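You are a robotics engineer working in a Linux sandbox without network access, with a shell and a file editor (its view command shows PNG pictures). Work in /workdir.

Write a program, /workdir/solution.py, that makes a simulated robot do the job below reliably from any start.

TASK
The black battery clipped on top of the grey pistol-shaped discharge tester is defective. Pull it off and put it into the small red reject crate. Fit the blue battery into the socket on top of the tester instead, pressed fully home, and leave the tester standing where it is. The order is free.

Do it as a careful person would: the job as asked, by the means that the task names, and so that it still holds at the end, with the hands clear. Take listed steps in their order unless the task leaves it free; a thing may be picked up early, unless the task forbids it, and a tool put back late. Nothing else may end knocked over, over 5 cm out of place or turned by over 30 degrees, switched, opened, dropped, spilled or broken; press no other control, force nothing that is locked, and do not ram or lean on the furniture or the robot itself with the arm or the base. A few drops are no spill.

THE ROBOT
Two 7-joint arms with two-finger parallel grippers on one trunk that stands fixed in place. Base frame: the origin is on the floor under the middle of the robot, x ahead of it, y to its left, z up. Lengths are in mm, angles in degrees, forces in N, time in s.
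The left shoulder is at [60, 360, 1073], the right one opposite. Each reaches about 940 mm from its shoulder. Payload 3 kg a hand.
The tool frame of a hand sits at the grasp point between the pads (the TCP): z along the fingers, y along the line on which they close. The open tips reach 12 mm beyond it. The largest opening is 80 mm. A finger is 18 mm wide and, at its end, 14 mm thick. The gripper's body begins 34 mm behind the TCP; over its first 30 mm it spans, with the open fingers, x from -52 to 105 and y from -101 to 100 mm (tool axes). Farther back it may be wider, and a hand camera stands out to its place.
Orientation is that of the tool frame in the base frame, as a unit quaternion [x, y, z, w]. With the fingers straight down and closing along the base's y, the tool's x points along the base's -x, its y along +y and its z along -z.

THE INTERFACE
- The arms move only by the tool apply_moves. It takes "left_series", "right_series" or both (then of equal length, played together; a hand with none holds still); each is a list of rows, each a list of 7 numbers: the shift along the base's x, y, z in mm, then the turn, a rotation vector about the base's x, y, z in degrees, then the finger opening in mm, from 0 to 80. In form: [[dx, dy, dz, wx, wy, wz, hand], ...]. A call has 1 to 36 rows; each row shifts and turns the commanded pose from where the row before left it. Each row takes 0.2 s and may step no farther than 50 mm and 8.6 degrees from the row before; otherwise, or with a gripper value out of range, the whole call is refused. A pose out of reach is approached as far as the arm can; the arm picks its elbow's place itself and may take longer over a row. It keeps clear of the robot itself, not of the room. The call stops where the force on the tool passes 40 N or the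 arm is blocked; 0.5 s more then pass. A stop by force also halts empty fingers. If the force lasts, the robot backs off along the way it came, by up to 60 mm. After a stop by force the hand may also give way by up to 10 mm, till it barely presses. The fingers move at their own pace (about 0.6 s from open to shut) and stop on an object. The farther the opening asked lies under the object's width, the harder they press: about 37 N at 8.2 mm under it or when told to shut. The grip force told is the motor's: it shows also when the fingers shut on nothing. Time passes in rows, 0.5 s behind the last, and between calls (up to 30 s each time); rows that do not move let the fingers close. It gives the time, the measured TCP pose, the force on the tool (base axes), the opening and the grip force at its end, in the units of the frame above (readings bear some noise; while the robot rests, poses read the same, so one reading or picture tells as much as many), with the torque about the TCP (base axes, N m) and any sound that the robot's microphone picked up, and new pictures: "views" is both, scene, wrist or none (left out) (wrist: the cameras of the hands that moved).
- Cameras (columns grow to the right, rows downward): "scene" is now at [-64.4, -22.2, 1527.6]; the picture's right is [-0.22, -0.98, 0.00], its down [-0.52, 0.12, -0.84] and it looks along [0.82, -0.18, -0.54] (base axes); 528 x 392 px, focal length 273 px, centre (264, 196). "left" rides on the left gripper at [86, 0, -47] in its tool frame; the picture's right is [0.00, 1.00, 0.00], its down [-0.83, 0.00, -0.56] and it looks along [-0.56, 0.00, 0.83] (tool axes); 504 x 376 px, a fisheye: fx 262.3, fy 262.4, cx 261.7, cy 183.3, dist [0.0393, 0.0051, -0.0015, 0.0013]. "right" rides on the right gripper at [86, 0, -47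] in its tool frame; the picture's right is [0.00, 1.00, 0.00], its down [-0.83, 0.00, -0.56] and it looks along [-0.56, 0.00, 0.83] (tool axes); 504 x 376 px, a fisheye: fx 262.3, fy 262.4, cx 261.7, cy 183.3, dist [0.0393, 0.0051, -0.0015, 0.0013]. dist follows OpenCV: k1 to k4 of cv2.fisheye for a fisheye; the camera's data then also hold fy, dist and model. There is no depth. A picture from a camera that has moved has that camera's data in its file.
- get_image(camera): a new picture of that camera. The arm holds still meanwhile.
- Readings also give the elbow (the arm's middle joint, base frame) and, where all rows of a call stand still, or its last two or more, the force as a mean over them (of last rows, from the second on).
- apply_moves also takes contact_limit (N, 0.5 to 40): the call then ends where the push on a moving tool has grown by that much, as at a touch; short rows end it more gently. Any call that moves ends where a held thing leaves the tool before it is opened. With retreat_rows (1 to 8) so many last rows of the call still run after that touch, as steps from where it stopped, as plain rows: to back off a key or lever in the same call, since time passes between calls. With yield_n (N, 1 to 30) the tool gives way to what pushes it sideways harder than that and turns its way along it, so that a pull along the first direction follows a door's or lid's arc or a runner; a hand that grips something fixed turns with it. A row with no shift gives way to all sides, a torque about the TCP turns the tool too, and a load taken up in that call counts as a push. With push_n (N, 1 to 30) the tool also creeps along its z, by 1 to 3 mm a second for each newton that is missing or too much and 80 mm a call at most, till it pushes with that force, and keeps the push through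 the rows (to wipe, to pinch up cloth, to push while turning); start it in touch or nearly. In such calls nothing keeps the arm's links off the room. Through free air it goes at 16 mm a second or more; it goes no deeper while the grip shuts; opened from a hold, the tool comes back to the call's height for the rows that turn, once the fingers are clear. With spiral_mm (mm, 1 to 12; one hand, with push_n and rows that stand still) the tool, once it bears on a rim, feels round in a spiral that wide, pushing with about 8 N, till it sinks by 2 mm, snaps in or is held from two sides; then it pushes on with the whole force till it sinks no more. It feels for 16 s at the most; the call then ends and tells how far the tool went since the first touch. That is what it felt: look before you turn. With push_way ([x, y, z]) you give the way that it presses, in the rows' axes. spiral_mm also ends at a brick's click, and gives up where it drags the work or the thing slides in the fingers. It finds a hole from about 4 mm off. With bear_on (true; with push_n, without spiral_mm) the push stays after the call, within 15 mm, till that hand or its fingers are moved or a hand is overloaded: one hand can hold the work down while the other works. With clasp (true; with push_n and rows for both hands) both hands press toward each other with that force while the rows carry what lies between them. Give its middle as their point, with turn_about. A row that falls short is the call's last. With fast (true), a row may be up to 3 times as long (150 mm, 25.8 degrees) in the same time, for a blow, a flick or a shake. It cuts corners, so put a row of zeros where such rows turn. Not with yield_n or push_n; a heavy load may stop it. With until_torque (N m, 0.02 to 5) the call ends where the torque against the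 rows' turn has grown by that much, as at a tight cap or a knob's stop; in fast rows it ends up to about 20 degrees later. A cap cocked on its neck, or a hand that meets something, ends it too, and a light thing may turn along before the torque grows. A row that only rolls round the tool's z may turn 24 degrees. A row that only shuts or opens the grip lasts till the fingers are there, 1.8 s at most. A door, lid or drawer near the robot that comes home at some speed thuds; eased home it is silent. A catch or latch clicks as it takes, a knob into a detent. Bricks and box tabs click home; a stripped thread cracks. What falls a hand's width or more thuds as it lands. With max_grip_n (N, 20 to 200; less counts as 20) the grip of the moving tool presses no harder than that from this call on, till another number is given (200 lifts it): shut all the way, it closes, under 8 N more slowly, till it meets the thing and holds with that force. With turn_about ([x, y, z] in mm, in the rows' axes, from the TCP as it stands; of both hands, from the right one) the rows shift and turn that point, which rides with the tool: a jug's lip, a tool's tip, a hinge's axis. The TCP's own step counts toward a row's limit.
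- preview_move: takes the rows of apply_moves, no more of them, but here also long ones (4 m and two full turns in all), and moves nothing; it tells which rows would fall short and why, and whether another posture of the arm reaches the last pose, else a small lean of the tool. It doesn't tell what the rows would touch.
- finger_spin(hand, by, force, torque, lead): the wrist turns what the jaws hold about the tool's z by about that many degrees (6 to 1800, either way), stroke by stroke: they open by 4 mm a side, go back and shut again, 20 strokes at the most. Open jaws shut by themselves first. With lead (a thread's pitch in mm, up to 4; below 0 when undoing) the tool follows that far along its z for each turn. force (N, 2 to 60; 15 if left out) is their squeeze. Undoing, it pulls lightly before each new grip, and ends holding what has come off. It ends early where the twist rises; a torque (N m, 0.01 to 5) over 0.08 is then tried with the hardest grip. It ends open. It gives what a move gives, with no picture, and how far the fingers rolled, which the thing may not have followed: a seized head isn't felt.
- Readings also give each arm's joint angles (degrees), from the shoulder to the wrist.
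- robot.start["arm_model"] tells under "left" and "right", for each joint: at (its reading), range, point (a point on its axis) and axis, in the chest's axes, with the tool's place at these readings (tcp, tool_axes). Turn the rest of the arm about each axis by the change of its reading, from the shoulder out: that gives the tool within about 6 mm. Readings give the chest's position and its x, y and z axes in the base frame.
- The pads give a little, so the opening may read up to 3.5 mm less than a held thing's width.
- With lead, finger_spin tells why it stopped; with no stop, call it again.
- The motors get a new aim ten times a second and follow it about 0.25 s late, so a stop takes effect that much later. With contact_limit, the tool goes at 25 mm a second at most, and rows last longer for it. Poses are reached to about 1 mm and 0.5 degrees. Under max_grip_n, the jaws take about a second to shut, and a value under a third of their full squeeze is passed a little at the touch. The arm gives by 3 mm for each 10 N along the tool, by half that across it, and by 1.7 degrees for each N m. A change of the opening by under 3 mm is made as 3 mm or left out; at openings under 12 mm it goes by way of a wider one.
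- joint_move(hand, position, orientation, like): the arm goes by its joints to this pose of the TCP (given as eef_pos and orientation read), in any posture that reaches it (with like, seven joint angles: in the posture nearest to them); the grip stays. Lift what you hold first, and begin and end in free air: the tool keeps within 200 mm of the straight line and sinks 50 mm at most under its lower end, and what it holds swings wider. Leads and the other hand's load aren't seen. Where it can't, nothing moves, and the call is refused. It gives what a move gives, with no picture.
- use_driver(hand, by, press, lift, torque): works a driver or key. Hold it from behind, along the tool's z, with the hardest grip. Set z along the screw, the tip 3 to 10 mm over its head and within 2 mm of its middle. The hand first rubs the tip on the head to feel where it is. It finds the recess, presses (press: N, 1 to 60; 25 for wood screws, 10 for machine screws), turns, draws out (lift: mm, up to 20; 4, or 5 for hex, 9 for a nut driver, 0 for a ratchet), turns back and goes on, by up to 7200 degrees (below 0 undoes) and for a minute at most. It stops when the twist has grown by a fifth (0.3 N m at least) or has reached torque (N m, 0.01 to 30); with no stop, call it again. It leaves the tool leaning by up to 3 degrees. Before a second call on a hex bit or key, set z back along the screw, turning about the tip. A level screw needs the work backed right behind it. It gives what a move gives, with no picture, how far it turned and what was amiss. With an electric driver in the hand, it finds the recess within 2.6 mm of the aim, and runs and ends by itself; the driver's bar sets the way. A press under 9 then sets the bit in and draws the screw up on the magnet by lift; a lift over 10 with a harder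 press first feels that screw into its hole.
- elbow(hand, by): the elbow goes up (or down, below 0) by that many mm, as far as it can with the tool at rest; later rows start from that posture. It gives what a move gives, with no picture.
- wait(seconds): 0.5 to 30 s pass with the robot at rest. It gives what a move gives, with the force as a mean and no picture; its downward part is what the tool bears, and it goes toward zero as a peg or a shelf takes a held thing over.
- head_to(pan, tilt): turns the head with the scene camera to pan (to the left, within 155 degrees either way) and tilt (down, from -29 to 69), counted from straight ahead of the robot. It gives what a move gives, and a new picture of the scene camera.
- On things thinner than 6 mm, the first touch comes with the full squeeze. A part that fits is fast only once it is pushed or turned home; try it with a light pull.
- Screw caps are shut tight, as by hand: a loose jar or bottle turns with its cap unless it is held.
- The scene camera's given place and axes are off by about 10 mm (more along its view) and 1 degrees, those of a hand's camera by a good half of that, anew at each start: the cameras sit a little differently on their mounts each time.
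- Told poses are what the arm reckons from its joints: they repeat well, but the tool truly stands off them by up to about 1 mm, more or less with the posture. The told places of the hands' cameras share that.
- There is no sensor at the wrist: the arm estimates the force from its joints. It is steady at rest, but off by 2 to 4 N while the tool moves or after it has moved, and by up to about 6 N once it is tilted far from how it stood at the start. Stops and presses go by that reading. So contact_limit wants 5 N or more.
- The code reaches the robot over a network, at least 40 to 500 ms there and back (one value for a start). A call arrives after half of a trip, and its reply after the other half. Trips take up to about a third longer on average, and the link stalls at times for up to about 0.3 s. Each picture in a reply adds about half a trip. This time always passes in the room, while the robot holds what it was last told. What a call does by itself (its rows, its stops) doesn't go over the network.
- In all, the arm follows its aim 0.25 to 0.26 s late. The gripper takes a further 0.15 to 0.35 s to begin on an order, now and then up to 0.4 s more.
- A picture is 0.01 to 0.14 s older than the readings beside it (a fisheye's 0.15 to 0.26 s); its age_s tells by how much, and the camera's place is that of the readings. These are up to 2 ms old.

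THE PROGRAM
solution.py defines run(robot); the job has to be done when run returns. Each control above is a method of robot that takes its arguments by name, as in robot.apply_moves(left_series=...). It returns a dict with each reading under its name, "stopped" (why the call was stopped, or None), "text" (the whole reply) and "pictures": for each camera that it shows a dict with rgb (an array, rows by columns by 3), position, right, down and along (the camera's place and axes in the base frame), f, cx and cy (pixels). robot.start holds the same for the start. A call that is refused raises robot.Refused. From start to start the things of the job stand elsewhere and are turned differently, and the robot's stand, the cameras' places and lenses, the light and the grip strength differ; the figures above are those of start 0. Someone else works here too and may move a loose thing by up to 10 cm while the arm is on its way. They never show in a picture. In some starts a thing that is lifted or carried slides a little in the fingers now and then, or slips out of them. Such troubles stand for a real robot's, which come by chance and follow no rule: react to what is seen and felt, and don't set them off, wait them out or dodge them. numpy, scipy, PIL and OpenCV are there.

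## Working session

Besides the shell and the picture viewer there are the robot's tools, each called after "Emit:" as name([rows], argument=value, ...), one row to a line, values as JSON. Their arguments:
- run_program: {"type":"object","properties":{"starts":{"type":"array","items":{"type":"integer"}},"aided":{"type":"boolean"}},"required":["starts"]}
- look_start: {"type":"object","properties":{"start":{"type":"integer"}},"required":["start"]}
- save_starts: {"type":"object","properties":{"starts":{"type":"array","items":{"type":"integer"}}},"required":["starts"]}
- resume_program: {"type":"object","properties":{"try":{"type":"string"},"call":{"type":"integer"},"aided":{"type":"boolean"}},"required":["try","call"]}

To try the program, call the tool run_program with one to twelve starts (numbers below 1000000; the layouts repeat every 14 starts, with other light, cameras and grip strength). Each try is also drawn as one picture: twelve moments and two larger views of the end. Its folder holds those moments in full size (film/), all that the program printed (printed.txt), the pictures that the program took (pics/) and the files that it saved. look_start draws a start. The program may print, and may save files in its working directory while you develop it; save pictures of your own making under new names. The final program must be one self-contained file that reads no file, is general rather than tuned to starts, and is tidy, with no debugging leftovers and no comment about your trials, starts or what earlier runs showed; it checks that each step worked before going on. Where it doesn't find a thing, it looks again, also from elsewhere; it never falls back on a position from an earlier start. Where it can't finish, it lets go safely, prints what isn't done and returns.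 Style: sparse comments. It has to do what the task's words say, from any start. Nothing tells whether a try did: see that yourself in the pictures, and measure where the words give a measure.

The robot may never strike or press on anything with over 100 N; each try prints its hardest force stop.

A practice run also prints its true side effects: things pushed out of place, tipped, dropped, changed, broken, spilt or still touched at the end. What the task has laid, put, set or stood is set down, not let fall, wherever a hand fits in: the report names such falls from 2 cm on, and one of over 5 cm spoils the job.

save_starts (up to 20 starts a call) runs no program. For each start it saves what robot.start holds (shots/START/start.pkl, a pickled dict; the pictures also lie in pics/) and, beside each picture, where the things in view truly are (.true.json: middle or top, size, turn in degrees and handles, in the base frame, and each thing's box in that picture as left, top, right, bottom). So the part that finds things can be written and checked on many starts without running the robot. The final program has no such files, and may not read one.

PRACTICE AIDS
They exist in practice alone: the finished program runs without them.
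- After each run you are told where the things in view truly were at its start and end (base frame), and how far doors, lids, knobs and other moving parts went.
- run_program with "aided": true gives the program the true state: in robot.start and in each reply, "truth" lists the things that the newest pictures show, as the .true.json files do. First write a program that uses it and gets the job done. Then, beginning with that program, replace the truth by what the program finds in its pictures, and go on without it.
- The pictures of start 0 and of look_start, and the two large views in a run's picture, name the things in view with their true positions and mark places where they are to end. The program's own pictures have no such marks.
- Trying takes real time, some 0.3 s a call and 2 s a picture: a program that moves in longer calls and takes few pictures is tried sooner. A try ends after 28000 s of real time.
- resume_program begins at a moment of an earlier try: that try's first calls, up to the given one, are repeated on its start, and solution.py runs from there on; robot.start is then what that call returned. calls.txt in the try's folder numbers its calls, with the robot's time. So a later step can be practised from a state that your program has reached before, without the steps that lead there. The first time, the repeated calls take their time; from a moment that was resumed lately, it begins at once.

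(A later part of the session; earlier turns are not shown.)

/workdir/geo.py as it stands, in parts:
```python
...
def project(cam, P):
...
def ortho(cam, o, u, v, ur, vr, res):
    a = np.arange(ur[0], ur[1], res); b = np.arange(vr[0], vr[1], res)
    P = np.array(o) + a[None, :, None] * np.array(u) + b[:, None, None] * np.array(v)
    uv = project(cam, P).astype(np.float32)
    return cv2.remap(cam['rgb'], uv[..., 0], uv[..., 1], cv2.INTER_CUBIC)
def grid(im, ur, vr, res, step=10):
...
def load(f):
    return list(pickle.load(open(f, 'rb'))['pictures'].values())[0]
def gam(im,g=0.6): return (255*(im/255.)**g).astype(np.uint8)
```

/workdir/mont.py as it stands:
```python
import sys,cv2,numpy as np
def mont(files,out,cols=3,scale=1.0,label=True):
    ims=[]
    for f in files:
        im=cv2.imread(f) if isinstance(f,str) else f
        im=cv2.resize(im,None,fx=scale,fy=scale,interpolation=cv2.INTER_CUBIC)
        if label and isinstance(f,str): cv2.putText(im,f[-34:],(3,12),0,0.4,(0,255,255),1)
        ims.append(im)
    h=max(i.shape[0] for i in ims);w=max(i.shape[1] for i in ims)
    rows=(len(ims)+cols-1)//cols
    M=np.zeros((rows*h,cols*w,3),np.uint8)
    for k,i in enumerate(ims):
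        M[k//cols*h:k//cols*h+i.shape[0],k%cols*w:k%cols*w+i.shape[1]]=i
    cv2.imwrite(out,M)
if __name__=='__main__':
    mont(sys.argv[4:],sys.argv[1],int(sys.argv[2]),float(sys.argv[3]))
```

```bash
cd /workdir
python3 -c "
from geo import *
from mont import mont
ims=[]
for s in range(14):
    d=pickle.load(open(f'shots/{s}/start.pkl','rb'))
    im=ortho(d['pictures']['right'],[0,0,820],[0,-1,0],[-1,0,0],(-600,760),(-1250,-330),2.8)[...,::-1].copy()
    for y in range(-600,700,200): cv2.putText(im,str(y),(int((600-y)/2.8)-12,10),0,.35,(0,255,255)); im[14:,min(im.shape[1]-1,int((600-y)/2.8))][::6]=(0,255,0)
    for x in range(400,1300,200): cv2.putText(im,str(x),(0,int((1250-x)/2.8)),0,.35,(0,255,255)); im[int((1250-x)/2.8),::6]=(0,255,0)
    cv2.putText(im,str(s),(40,40),0,.7,(0,0,255),2)
    ims.append(im)
mont(ims,'tmp/m.png',4)
"
```

```text
(no output)
```

View /workdir/tmp/m.png

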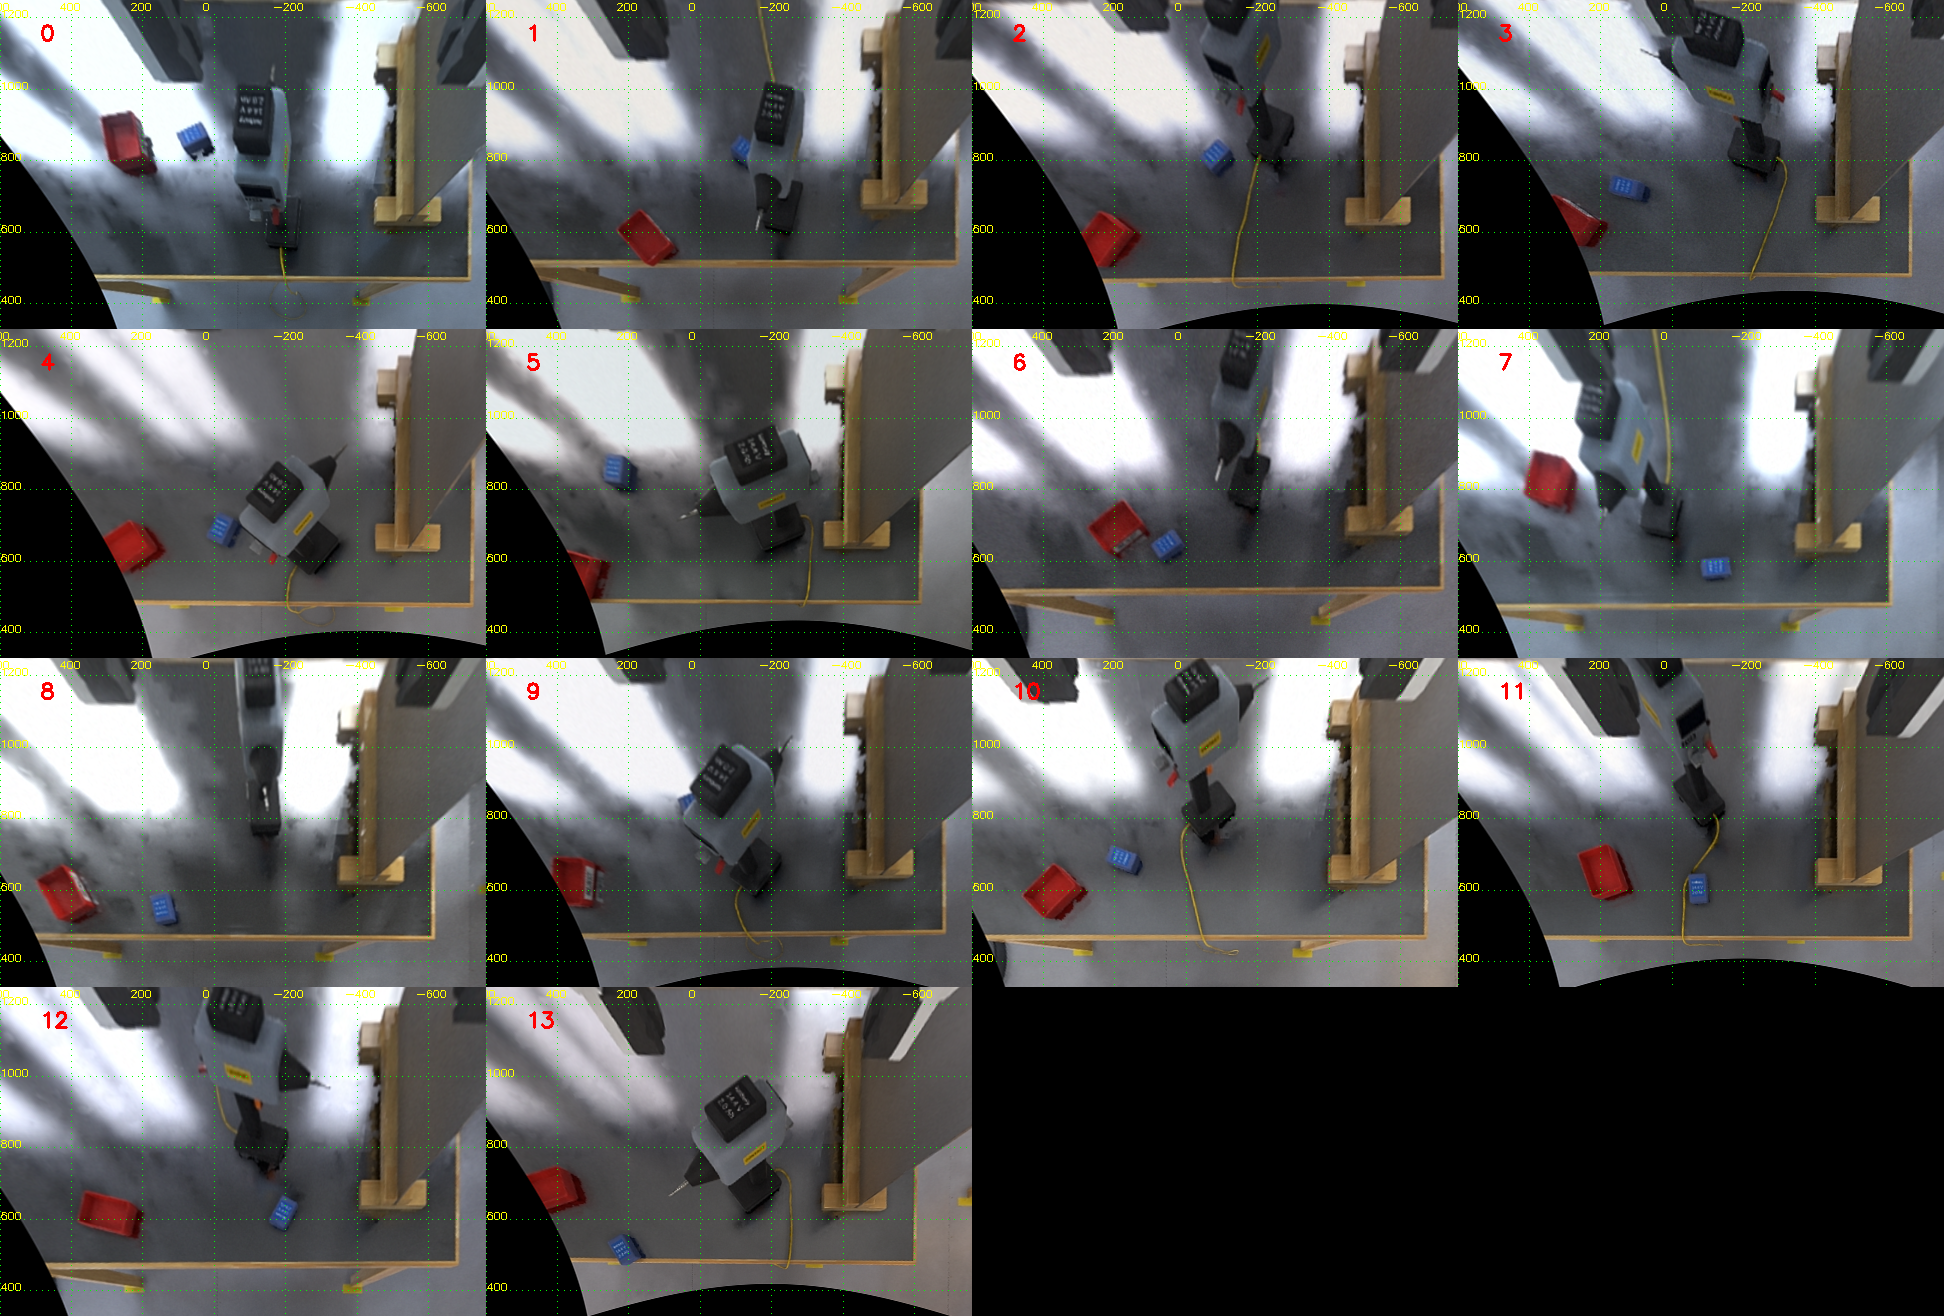

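```bash
cd /workdir; cat > mktpl.py <<'E'
from geo import *
from mont import mont
# rows run along the nose direction f, columns along the left direction l
c=np.array([640,-188,1076.]); a=np.radians(85.5-90); f=np.array([np.cos(a),np.sin(a),0]); l=np.array([-np.sin(a),np.cos(a),0])
ims=[]
for n in ('a3','a1','a2'):
    cam=load(f'runs/003_start0/{n}.pkl')
    im=ortho(cam,c,l,f,(-35,35),(-50,50),1/6)
    ims.append(grid(gam(im,.5),(-35,35),(-50,50),1/6,5)[...,::-1])
c=np.array([684,-17,826.]); a=np.radians(-115-90); f=np.array([np.cos(a),np.sin(a),0]); l=np.array([-np.sin(a),np.cos(a),0])
cam=load(f'runs/010_start46/blue.pkl')
ims.append(grid(gam(ortho(cam,c,l,f,(-35,35),(-50,50),1/6),.8),(-35,35),(-50,50),1/6,5)[...,::-1])
mont(ims,'tmp/m.png',4)
E
python3 mktpl.py
```

```text
(no output)
```

View /workdir/tmp/m.png

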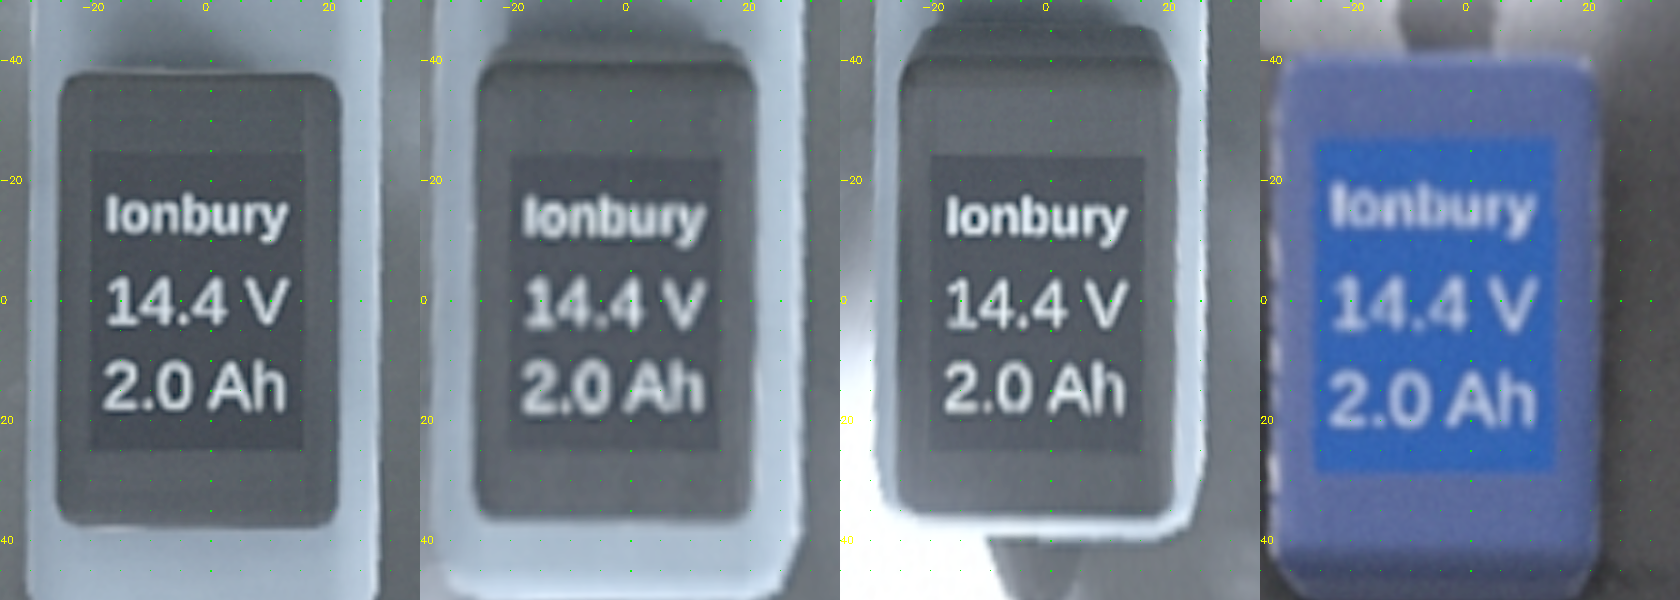

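```bash
cd /workdir; cat > mktpl.py <<'E'
from geo import *
c=np.array([640,-188,1076.]); a=np.radians(85.5-90); f=np.array([np.cos(a),np.sin(a),0]); l=np.array([-np.sin(a),np.cos(a),0])
out=[]
for n in ('a3','a2'):
    cam=load(f'runs/003_start0/{n}.pkl')
    im=ortho(cam,c,l,f,(-35,35),(-50,50),1/6).astype(np.float32).mean(2)
    g=cv2.GaussianBlur(im,(0,0),1.5)
    def edge(prof,x0,sgn):
        d=np.gradient(prof)*sgn; k=x0-8+np.argmax(d[x0-8:x0+8]); return k+0.5*(d[k-1]-d[k+1])/(d[k-1]-2*d[k]+d[k+1])
    L=[edge(g[r:r+24].mean(0),91,-1) for r in (162,420)]; R=[edge(g[r:r+24].mean(0),304,1) for r in (162,420)]
    T=[edge(g[:,r:r+70].mean(1),154,-1) for r in (100,225)]; B=[edge(g[:,r:r+70].mean(1),450,1) for r in (100,225)]
    print(np.round([L,R,T,B],1).tolist())
    src=np.float32([[L[0],T[0]],[R[0],T[1]],[R[1],B[1]],[L[1],B[0]]])
    dst=np.float32([[0,0],[36,0],[36,50],[0,50]])*6-0.5
    out.append(cv2.warpPerspective(im,cv2.getPerspectiveTransform(src,dst),(216,300)))
t=cv2.resize(np.mean(out,0),(36,50),interpolation=cv2.INTER_AREA)
t=np.clip((t-np.median(t))/(t.max()-np.median(t)),0,1)
np.save('tmp/tpl0.npy',t)
E
python3 mktpl.py; cat > vis0.py <<'E'
from geo import *
from scipy.spatial.transform import Rotation as Rot
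from scipy.optimize import least_squares
T=np.load('tmp/tpl0.npy').astype(np.float32)
T2=cv2.resize(T,None,fx=2,fy=2,interpolation=cv2.INTER_CUBIC)
def measure(cam,c,R,reach=12):
    l=R.apply([0,1,0]); f=R.apply([1,0,0])
    ur=(-18-reach+.25,18+reach); vr=(-25-reach+.25,25+reach)
    im=ortho(cam,c,l,f,ur,vr,.5).astype(np.float32)[...,0]
    b=lambda i,s: cv2.GaussianBlur(i,(0,0),s)
    r=cv2.matchTemplate(b(im,3),b(T2,3),cv2.TM_CCOEFF_NORMED); _,v,_,(x,y)=cv2.minMaxLoc(r)
    W=np.float32([[1,0,x],[0,1,y]])
    for s in (3,1.2):
        cc,W=cv2.findTransformECC(b(T2,s),b(im,s),W,cv2.MOTION_AFFINE,(3,60,1e-5),None,1)
    P=np.array([[-12,-9],[-12,9],[12,9],[12,-9.]])
    px=np.c_[(P[:,1]+18)*2-.5,(P[:,0]+25)*2-.5,np.ones(4)]@W.T
    X=c+np.outer(ur[0]+px[:,0]*.5,l)+np.outer(vr[0]+px[:,1]*.5,f)
    return cc,P,project(cam,X)
if __name__=='__main__':
    c=np.array([640,-188,1076.]); R=Rot.from_euler('z',-4.5,degrees=True)
    obs=[]
    for n in 'a1 a2 a3 a4 a5'.split():
        cam=load(f'runs/003_start0/{n}.pkl'); cc,P,uv=measure(cam,c,R); print(n,cc); obs.append((cam,P,uv))
    def fix(cam,m):
        A=np.array([cam['right'],cam['down'],cam['along']]).T; B=A@Rot.from_rotvec(m[3:6],degrees=True).as_matrix()
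        return dict(cam,position=cam['position']+A@m[:3],right=B[:,0],down=B[:,1],along=B[:,2],f=cam['f']*(1+m[6]),fy=cam['fy']*(1+m[6]))
    for sf in (1e-5,.05):
        def res(v):
            o=[v[:7]/[6,6,10,.6,.6,.6,sf]]
            for cam,P,uv in obs:
                X=[v[7],v[8],1076]+Rot.from_euler('z',v[9],degrees=True).apply(np.c_[P*v[10:12],np.zeros(4)])
                o.append((project(fix(cam,v),X)-uv).ravel()/.3)
            return np.concatenate(o)
        r=least_squares(res,[0]*7+[640,-188,-4.5,1,1]); print(r.x.round(3).tolist(), (r.fun[7:]*.3).std())
E
python3 vis0.py
```

```text
[[90.7, 89.6], [305.0, 303.0], [151.5, 152.8], [450.7, 449.9]]
[[89.3, 88.2], [304.1, 303.7], [154.5, 156.4], [450.8, 451.6]]
a1 0.9896739748576009
a2 0.9946950499986754
a3 0.9932330644826382
a4 0.9891813767637971
a5 0.9469867071818362
[0.547, -7.54, -6.785, -0.588, 0.204, -0.359, 0.0, 633.457, -188.848, -4.271, 1.023, 1.015] 0.27774656776071527
[0.774, -6.892, -7.741, -0.467, 0.227, -0.392, 0.012, 633.902, -188.576, -4.228, 1.015, 1.012] 0.2644358165089564
```

```bash
cd /workdir; mkdir -p parts; cat > parts/1_geometry.py <<'E'
"""Swap the discharge tester's black battery for the blue one.

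Lengths are mm, angles degrees. A hand pose is [x, y, z, heading, tilt, roll]: the fingers
point down, lean toward the heading by the tilt and close across it.
"""
import itertools

import cv2
import numpy as np
from scipy.optimize import least_squares, minimize
from scipy.spatial.transform import Rotation

BENCH = 800.0
HOUSING_TOP = BENCH + 250.0
CRATE_FLOOR = BENCH + 4.0
BATTERY = np.array([80.0, 50.0, 26.0])
HOUSING = np.array([150.0, 75.0, 85.0])
CRATE = np.array([130.0, 90.0, 30.0])
UP = np.array([0.0, 0.0, 1.0])


class Setback(Exception):
    """A step did not work; the job goes on from a fresh look."""


def wrap(angle, period=360.0):
    return (angle + period / 2) % period - period / 2


def unit(v):
    return v / (np.linalg.norm(v, axis=-1, keepdims=True) + 1e-9)


def across(v, axis):
    return v - np.sum(v * axis, axis=-1, keepdims=True) * axis


def yaw_axes(heading):
    c, s = np.cos(np.radians(heading)), np.sin(np.radians(heading))
    return np.array([[c, -s, 0.0], [s, c, 0.0], [0.0, 0.0, 1.0]])


def tool_axes(pose):
    angles = np.stack([pose[..., 3], pose[..., 5], 180 - pose[..., 4]], axis=-1)
    return Rotation.from_euler("ZXY", angles, degrees=True).as_matrix()


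def make_pose(point, heading, tilt=0.0):
    return np.array([*point, heading, tilt, 0.0])


def shifted(pose, shift):
    return pose + np.r_[shift, 0.0, 0.0, 0.0]


def hover(pose, back=45.0):
    return shifted(pose, 8 * UP - back * tool_axes(pose)[:, 2])


def line(a, b, step=20.0, turn=7.0):
    count = max(1.0, np.linalg.norm(b[:3] - a[:3]) / step, np.linalg.norm(b[3:] - a[3:]) / turn)
    return np.linspace(a, b, int(np.ceil(count)) + 1)[1:]


class Box:
    """An upright box; its first side runs along the heading."""

    def __init__(self, centre, heading, size):
        self.centre = np.array(centre, float)
        self.heading = float(heading)
        self.size = np.array(size, float)
        self.axes = yaw_axes(heading)
        self.top = self.centre + UP * self.size[2] / 2

    def local(self, points):
        return (points - self.centre) @ self.axes

    def world(self, points):
        return self.centre + np.asarray(points, float) @ self.axes.T

    def moved(self, dx, dy, turn=0.0):
        return Box(self.centre + [dx, dy, 0.0], self.heading + turn, self.size)

    def distance(self, points, dims=3):
        out = (np.abs(self.local(points)) - self.size / 2)[..., :dims]
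        return np.linalg.norm(np.maximum(out, 0), axis=-1) + np.minimum(out.max(axis=-1), 0)


def tester_parts(housing):
    """Housing, nose, probe, knobs, handle with trigger, and foot."""
    parts = [((95, 0, 0), (42, 46, 46)), ((142, 0, 0), (54, 10, 10)),
             ((-87, 0, -22), (26, 66, 26)), ((-16, 0, -110), (66, 36, 136)),
             ((-5, 0, -192.5), (134, 90, 30))]
    return [housing] + [Box(housing.world(at), housing.heading, size) for at, size in parts]


def hand_spheres():
    """Spheres (x, y, z, radius) in tool axes that cover the hand without its fingers."""
    palm = itertools.product((-16, 16), np.linspace(-93, 93, 9), (-42, -70, -100), [8])
    block = itertools.product([-44], (-36, -12, 12, 36), (-42, -65), [8])
    rest = [(86, 0, -47, 21), (58, 0, -66, 14), (0, 0, -135, 62), (0, 0, -185, 62), (0, 0, -245, 62)]
    return np.array([*palm, *block, *rest], float)


def finger_spheres(opening):
    return np.array([(0, side * (opening / 2 + out), z, radius) for side in (-1, 1)
                     for out, z, radius in ((7, 3, 9), (8, -10, 10), (15, -25, 11))], float)


class Reach:
    """Elbow-up kinematics of one arm."""
    UPPER, FORE, ELBOW_OFFSET, WRIST_OFFSET, TOOL = 326.6, 392.8, 82.5, 88.0, 207.0
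    TWIST = (-108.0, 198.0)
    HAND = hand_spheres()

    def __init__(self, shoulder):
        self.shoulder = np.array(shoulder, float)
        self.side = np.sign(self.shoulder[1])

    def bearing(self, points):
        d = points[..., :2] - self.shoulder[:2]
        return np.degrees(np.arctan2(d[..., 1], d[..., 0]))

    def pose(self, point, heading, tilt=0.0):
        """The pose with its heading counted the way the last joint can turn."""
        middle = self.bearing(point) - self.side * np.mean(self.TWIST)
        return make_pose(point, middle + wrap(heading - middle), tilt)

    def solve(self, poses):
        """Spare reach (negative past a joint's range) and spheres covering hand and forearm."""
        axes = tool_axes(poses)
        along = axes[:, :, 2]
        flange = poses[:, :3] - self.TOOL * along
        knuckle = self.shoulder + 300 * UP
        for _ in range(4):
            offset = unit(across(knuckle - flange, along))
            wrist = flange + self.WRIST_OFFSET * offset
            span = np.linalg.norm(wrist - self.shoulder, axis=1, keepdims=True)
            ahead = (wrist - self.shoulder) / span
            above = unit(across(UP, ahead))
            run = (span ** 2 + self.UPPER ** 2 - self.FORE ** 2) / (2 * span)
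            elbow = self.shoulder + run * ahead + np.sqrt(np.maximum(self.UPPER ** 2 - run ** 2, 0)) * above
            knuckle = elbow + self.ELBOW_OFFSET * above
        rough = -self.side * (poses[:, 3] - self.bearing(poses))
        in_tool = np.einsum("ni,nij->nj", offset, axes)
        twist = rough + wrap(-self.side * np.degrees(np.arctan2(in_tool[:, 1], in_tool[:, 0])) - rough)
        bent = np.sum(unit(wrist - knuckle) * along, axis=1) < np.cos(np.radians(15))
        usable = (twist > self.TWIST[0]) & (twist < self.TWIST[1]) & bent & (span[:, 0] > 330)
        spare = np.where(usable, self.UPPER + self.FORE - span[:, 0], -100.0)
        fork = 72 * np.cross(along, offset)
        back = unit(knuckle - wrist)
        centres = [wrist + d * back for d in (0, 70, 140, 210, 280)] + [elbow]
        centres += [wrist + d * back + s * fork for d in (0, 70, 140) for s in (-1, 1)]
        radii = np.r_[self.HAND[:, 3], [68] * 5, 85, [52] * 6]
        hand = poses[:, None, :3] + np.einsum("nij,kj->nki", axes, self.HAND[:, :3])
        return spare, np.concatenate([hand, np.stack(centres, axis=1)], axis=1), radii

E
cat > lay.py <<'E'
import json,pickle,numpy as np
def layout(s):
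    T={}
    for c in ['scene','left','right']:
        for t in json.load(open(f'shots/{s}/pics/000_{c}.true.json'))['things']:
            n=t['name']
            if n=='battery pack': n='old' if t['centre'][2]>900 else 'new'
            T[n]=t
    return T
E
cat > t_reach.py <<'E'
exec(open('parts/1_geometry.py').read())
from lay import layout
A={'L':Reach([60,360,1073]),'R':Reach([60,-360,1073])}
for s in range(14):
    T=layout(s)
    H=Box([*T['old']['centre'][:2],1007.5],T['old']['yaw']-90,HOUSING)
    C=Box(T['reject dish']['centre'],T['reject dish']['yaw'],CRATE)
    obs=tester_parts(H)+[C,Box([900,0,700],0,[2000,3000,200])]
    sites={'old':Box(T['old']['centre'],H.heading,BATTERY),'new':Box(T['new']['centre'],T['new']['yaw']-90,BATTERY),'crate':Box([*C.centre[:2],817],C.heading,BATTERY)}
    out=[]
    for n,b in sites.items():
        for h,a in A.items():
            ok=[]
            for t in (20,10,0,-10,-20,-30,-38):
              for sh in (0,10,-10):
                good=False
                for d in (0,180):
                    p=a.pose(b.centre+yaw_axes(b.heading+d)[:,0]*sh+3*UP,b.heading+d,t)
                    P=np.array([p,hover(p)])
                    sp,c,r=a.solve(P)
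                    cl=min((o.distance(c)-r).min() for o in obs)
                    if sp.min()>8 and cl>2: good=True
                if good: ok.append(f'{t}'+('*' if sh else '')); break
            if ok: out.append(f"{n}{h}:"+('all' if len(ok)==7 else ','.join(ok)))
    print(s,' | '.join(out))
E
python3 t_reach.py
```

```text
0 oldL:20,10*,-10*,-20,-30,-38 | oldR:all | crateL:20,10,0*,-10,-20
1 oldL:-30,-38 | oldR:all | crateL:20,10,0,-10,-20 | crateR:20,10,0,-10,-20
2 oldR:-30,-38 | newR:20,10*,-10*,-20,-30,-38 | crateL:20,10,0,-10,-20 | crateR:20,10,0,-10,-20
3 oldR:20,-30,-38 | newL:all | newR:20 | crateL:20,10,0,-10,-20
4 oldL:-30,-38 | oldR:all | newL:20,10,0,-10,-20 | newR:all | crateL:20,10,0,-10,-20
5 oldR:all | newL:20,10,0,-10,-20 | crateL:20,10,0,-10,-20
6 oldR:20,10,-10,-20,-30,-38 | newL:20,10,0,-10,-20,-30 | newR:20*,10,0,-10,-20,-30 | crateL:20,10,0,-10,-20
7 oldL:all | oldR:20,10,-10,-20,-30,-38 | newL:20,10,0,-10,-20 | newR:all | crateL:20,10,0,-10
8 oldR:20,-20,-30,-38 | newL:all | newR:all | crateL:20,10,0,-10,-20
9 oldL:20,10,-10,-20,-30,-38 | oldR:all | newL:-38* | crateL:20,10,0,-10,-20
10 newL:all | newR:20 | crateL:20,10,0,-10,-20
11 newL:all | newR:20,10,0,-10,-20 | crateL:20,10,0,-10,-20 | crateR:20,10,-10,-20
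12 oldR:20,-38 | newL:20,10,0,-10,-20,-30* | newR:all | crateL:20,10,0,-10,-20
13 oldL:20,10*,-10*,-20 | oldR:all | newL:all | newR:20,10,0,-10,-20 | crateL:20,10,0,-10,-20
```

```bash
cd /workdir; cat > t_reach2.py <<'E'
exec(open('parts/1_geometry.py').read().replace("        fork = 72","        self.dbg=(twist,self.UPPER+self.FORE-span[:,0])\n        fork = 72"))
from lay import layout
A={'L':Reach([60,360,1073]),'R':Reach([60,-360,1073])}
for s,h in ((10,'L'),(10,'R'),(11,'R'),(3,'R'),(12,'R'),(2,'R')):
    T=layout(s); a=A[h]
    H=Box([*T['old']['centre'][:2],1007.5],T['old']['yaw']-90,HOUSING)
    obs=tester_parts(H)
    b=Box(T['old']['centre'],H.heading,BATTERY)
    out=b.heading if abs(wrap(b.heading-a.bearing(b.centre)))<90 else b.heading+180
    for sh in (0,-12):
        row=[]
        for t in (50,40,35,30,25,20,-30,-35,-40,-50):
            p=a.pose(b.centre+yaw_axes(out)[:,0]*sh+3*UP,out+(180 if t<0 else 0),t)
            sp,c,r=a.solve(np.array([p,hover(p)]))
            row.append(f"{t}: s{a.dbg[1].min():.0f} t{a.dbg[0].max():.0f} c{min((o.distance(c)-r).min() for o in obs):.0f}")
        print(s,h,sh,' | '.join(row))
E
python3 t_reach2.py
```

```text
10 L 0 50: s30 t56 c-5 | 40: s14 t41 c0 | 35: s4 t36 c2 | 30: s-9 t31 c6 | 25: s-23 t29 c11 | 20: s-38 t28 c17 | -30: s-9 t211 c22 | -35: s4 t216 c17 | -40: s14 t221 c12 | -50: s30 t236 c1
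10 L -12 50: s40 t58 c7 | 40: s24 t43 c12 | 35: s14 t37 c14 | 30: s1 t33 c17 | 25: s-13 t29 c20 | 20: s-28 t28 c25 | -30: s1 t213 c22 | -35: s14 t217 c17 | -40: s24 t223 c12 | -50: s40 t238 c1
10 R 0 50: s-12 t-87 c-5 | 40: s-21 t-84 c0 | 35: s-26 t-82 c2 | 30: s-32 t-81 c6 | 25: s-37 t-80 c11 | 20: s-43 t-78 c17 | -30: s-32 t99 c22 | -35: s-26 t98 c17 | -40: s-21 t96 c12 | -50: s-12 t93 c1
10 R -12 50: s-12 t-88 c7 | 40: s-21 t-85 c12 | 35: s-25 t-83 c14 | 30: s-30 t-82 c17 | 25: s-36 t-80 c20 | 20: s-41 t-79 c25 | -30: s-30 t98 c22 | -35: s-25 t97 c17 | -40: s-21 t95 c12 | -50: s-12 t92 c1
11 R 0 50: s43 t48 c-5 | 40: s27 t33 c0 | 35: s16 t28 c2 | 30: s3 t25 c6 | 25: s-11 t22 c11 | 20: s-27 t20 c17 | -30: s3 t205 c22 | -35: s16 t208 c17 | -40: s27 t213 c12 | -50: s43 t228 c1
11 R -12 50: s53 t50 c7 | 40: s38 t34 c12 | 35: s27 t29 c14 | 30: s14 t26 c17 | 25: s-0 t23 c20 | 20: s-16 t21 c25 | -30: s14 t206 c22 | -35: s27 t209 c17 | -40: s38 t214 c12 | -50: s53 t230 c1
3 R 0 50: s62 t94 c-5 | 40: s52 t85 c0 | 35: s45 t81 c2 | 30: s37 t77 c6 | 25: s27 t73 c11 | 20: s18 t70 c17 | -30: s37 t-103 c22 | -35: s45 t-99 c17 | -40: s52 t-95 c12 | -50: s62 t-86 c1
3 R -12 50: s65 t95 c7 | 40: s56 t86 c12 | 35: s48 t82 c14 | 30: s40 t78 c17 | 25: s31 t75 c20 | 20: s22 t71 c25 | -30: s40 t-102 c22 | -35: s48 t-98 c17 | -40: s56 t-94 c12 | -50: s65 t-85 c1
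12 R 0 50: s79 t90 c-21 | 40: s68 t80 c-5 | 35: s61 t75 c2 | 30: s52 t70 c6 | 25: s41 t66 c11 | 20: s29 t62 c17 | -30: s52 t-110 c22 | -35: s61 t-105 c17 | -40: s68 t-100 c12 | -50: s79 t-90 c1
12 R -12 50: s84 t91 c-21 | 40: s73 t81 c-5 | 35: s67 t76 c4 | 30: s57 t71 c12 | 25: s46 t67 c20 | 20: s34 t63 c25 | -30: s57 t-109 c22 | -35: s67 t-104 c17 | -40: s73 t-99 c12 | -50: s84 t-89 c1
2 R 0 50: s59 t-71 c-5 | 40: s46 t-57 c0 | 35: s36 t-51 c2 | 30: s25 t-46 c6 | 25: s12 t-42 c11 | 20: s-3 t-38 c17 | -30: s25 t134 c22 | -35: s36 t129 c17 | -40: s46 t123 c12 | -50: s59 t109 c1
2 R -12 50: s68 t-73 c7 | 40: s54 t-58 c12 | 35: s45 t-52 c14 | 30: s34 t-47 c17 | 25: s21 t-43 c20 | 20: s6 t-40 c25 | -30: s34 t133 c22 | -35: s45 t128 c17 | -40: s54 t122 c12 | -50: s68 t107 c1
```

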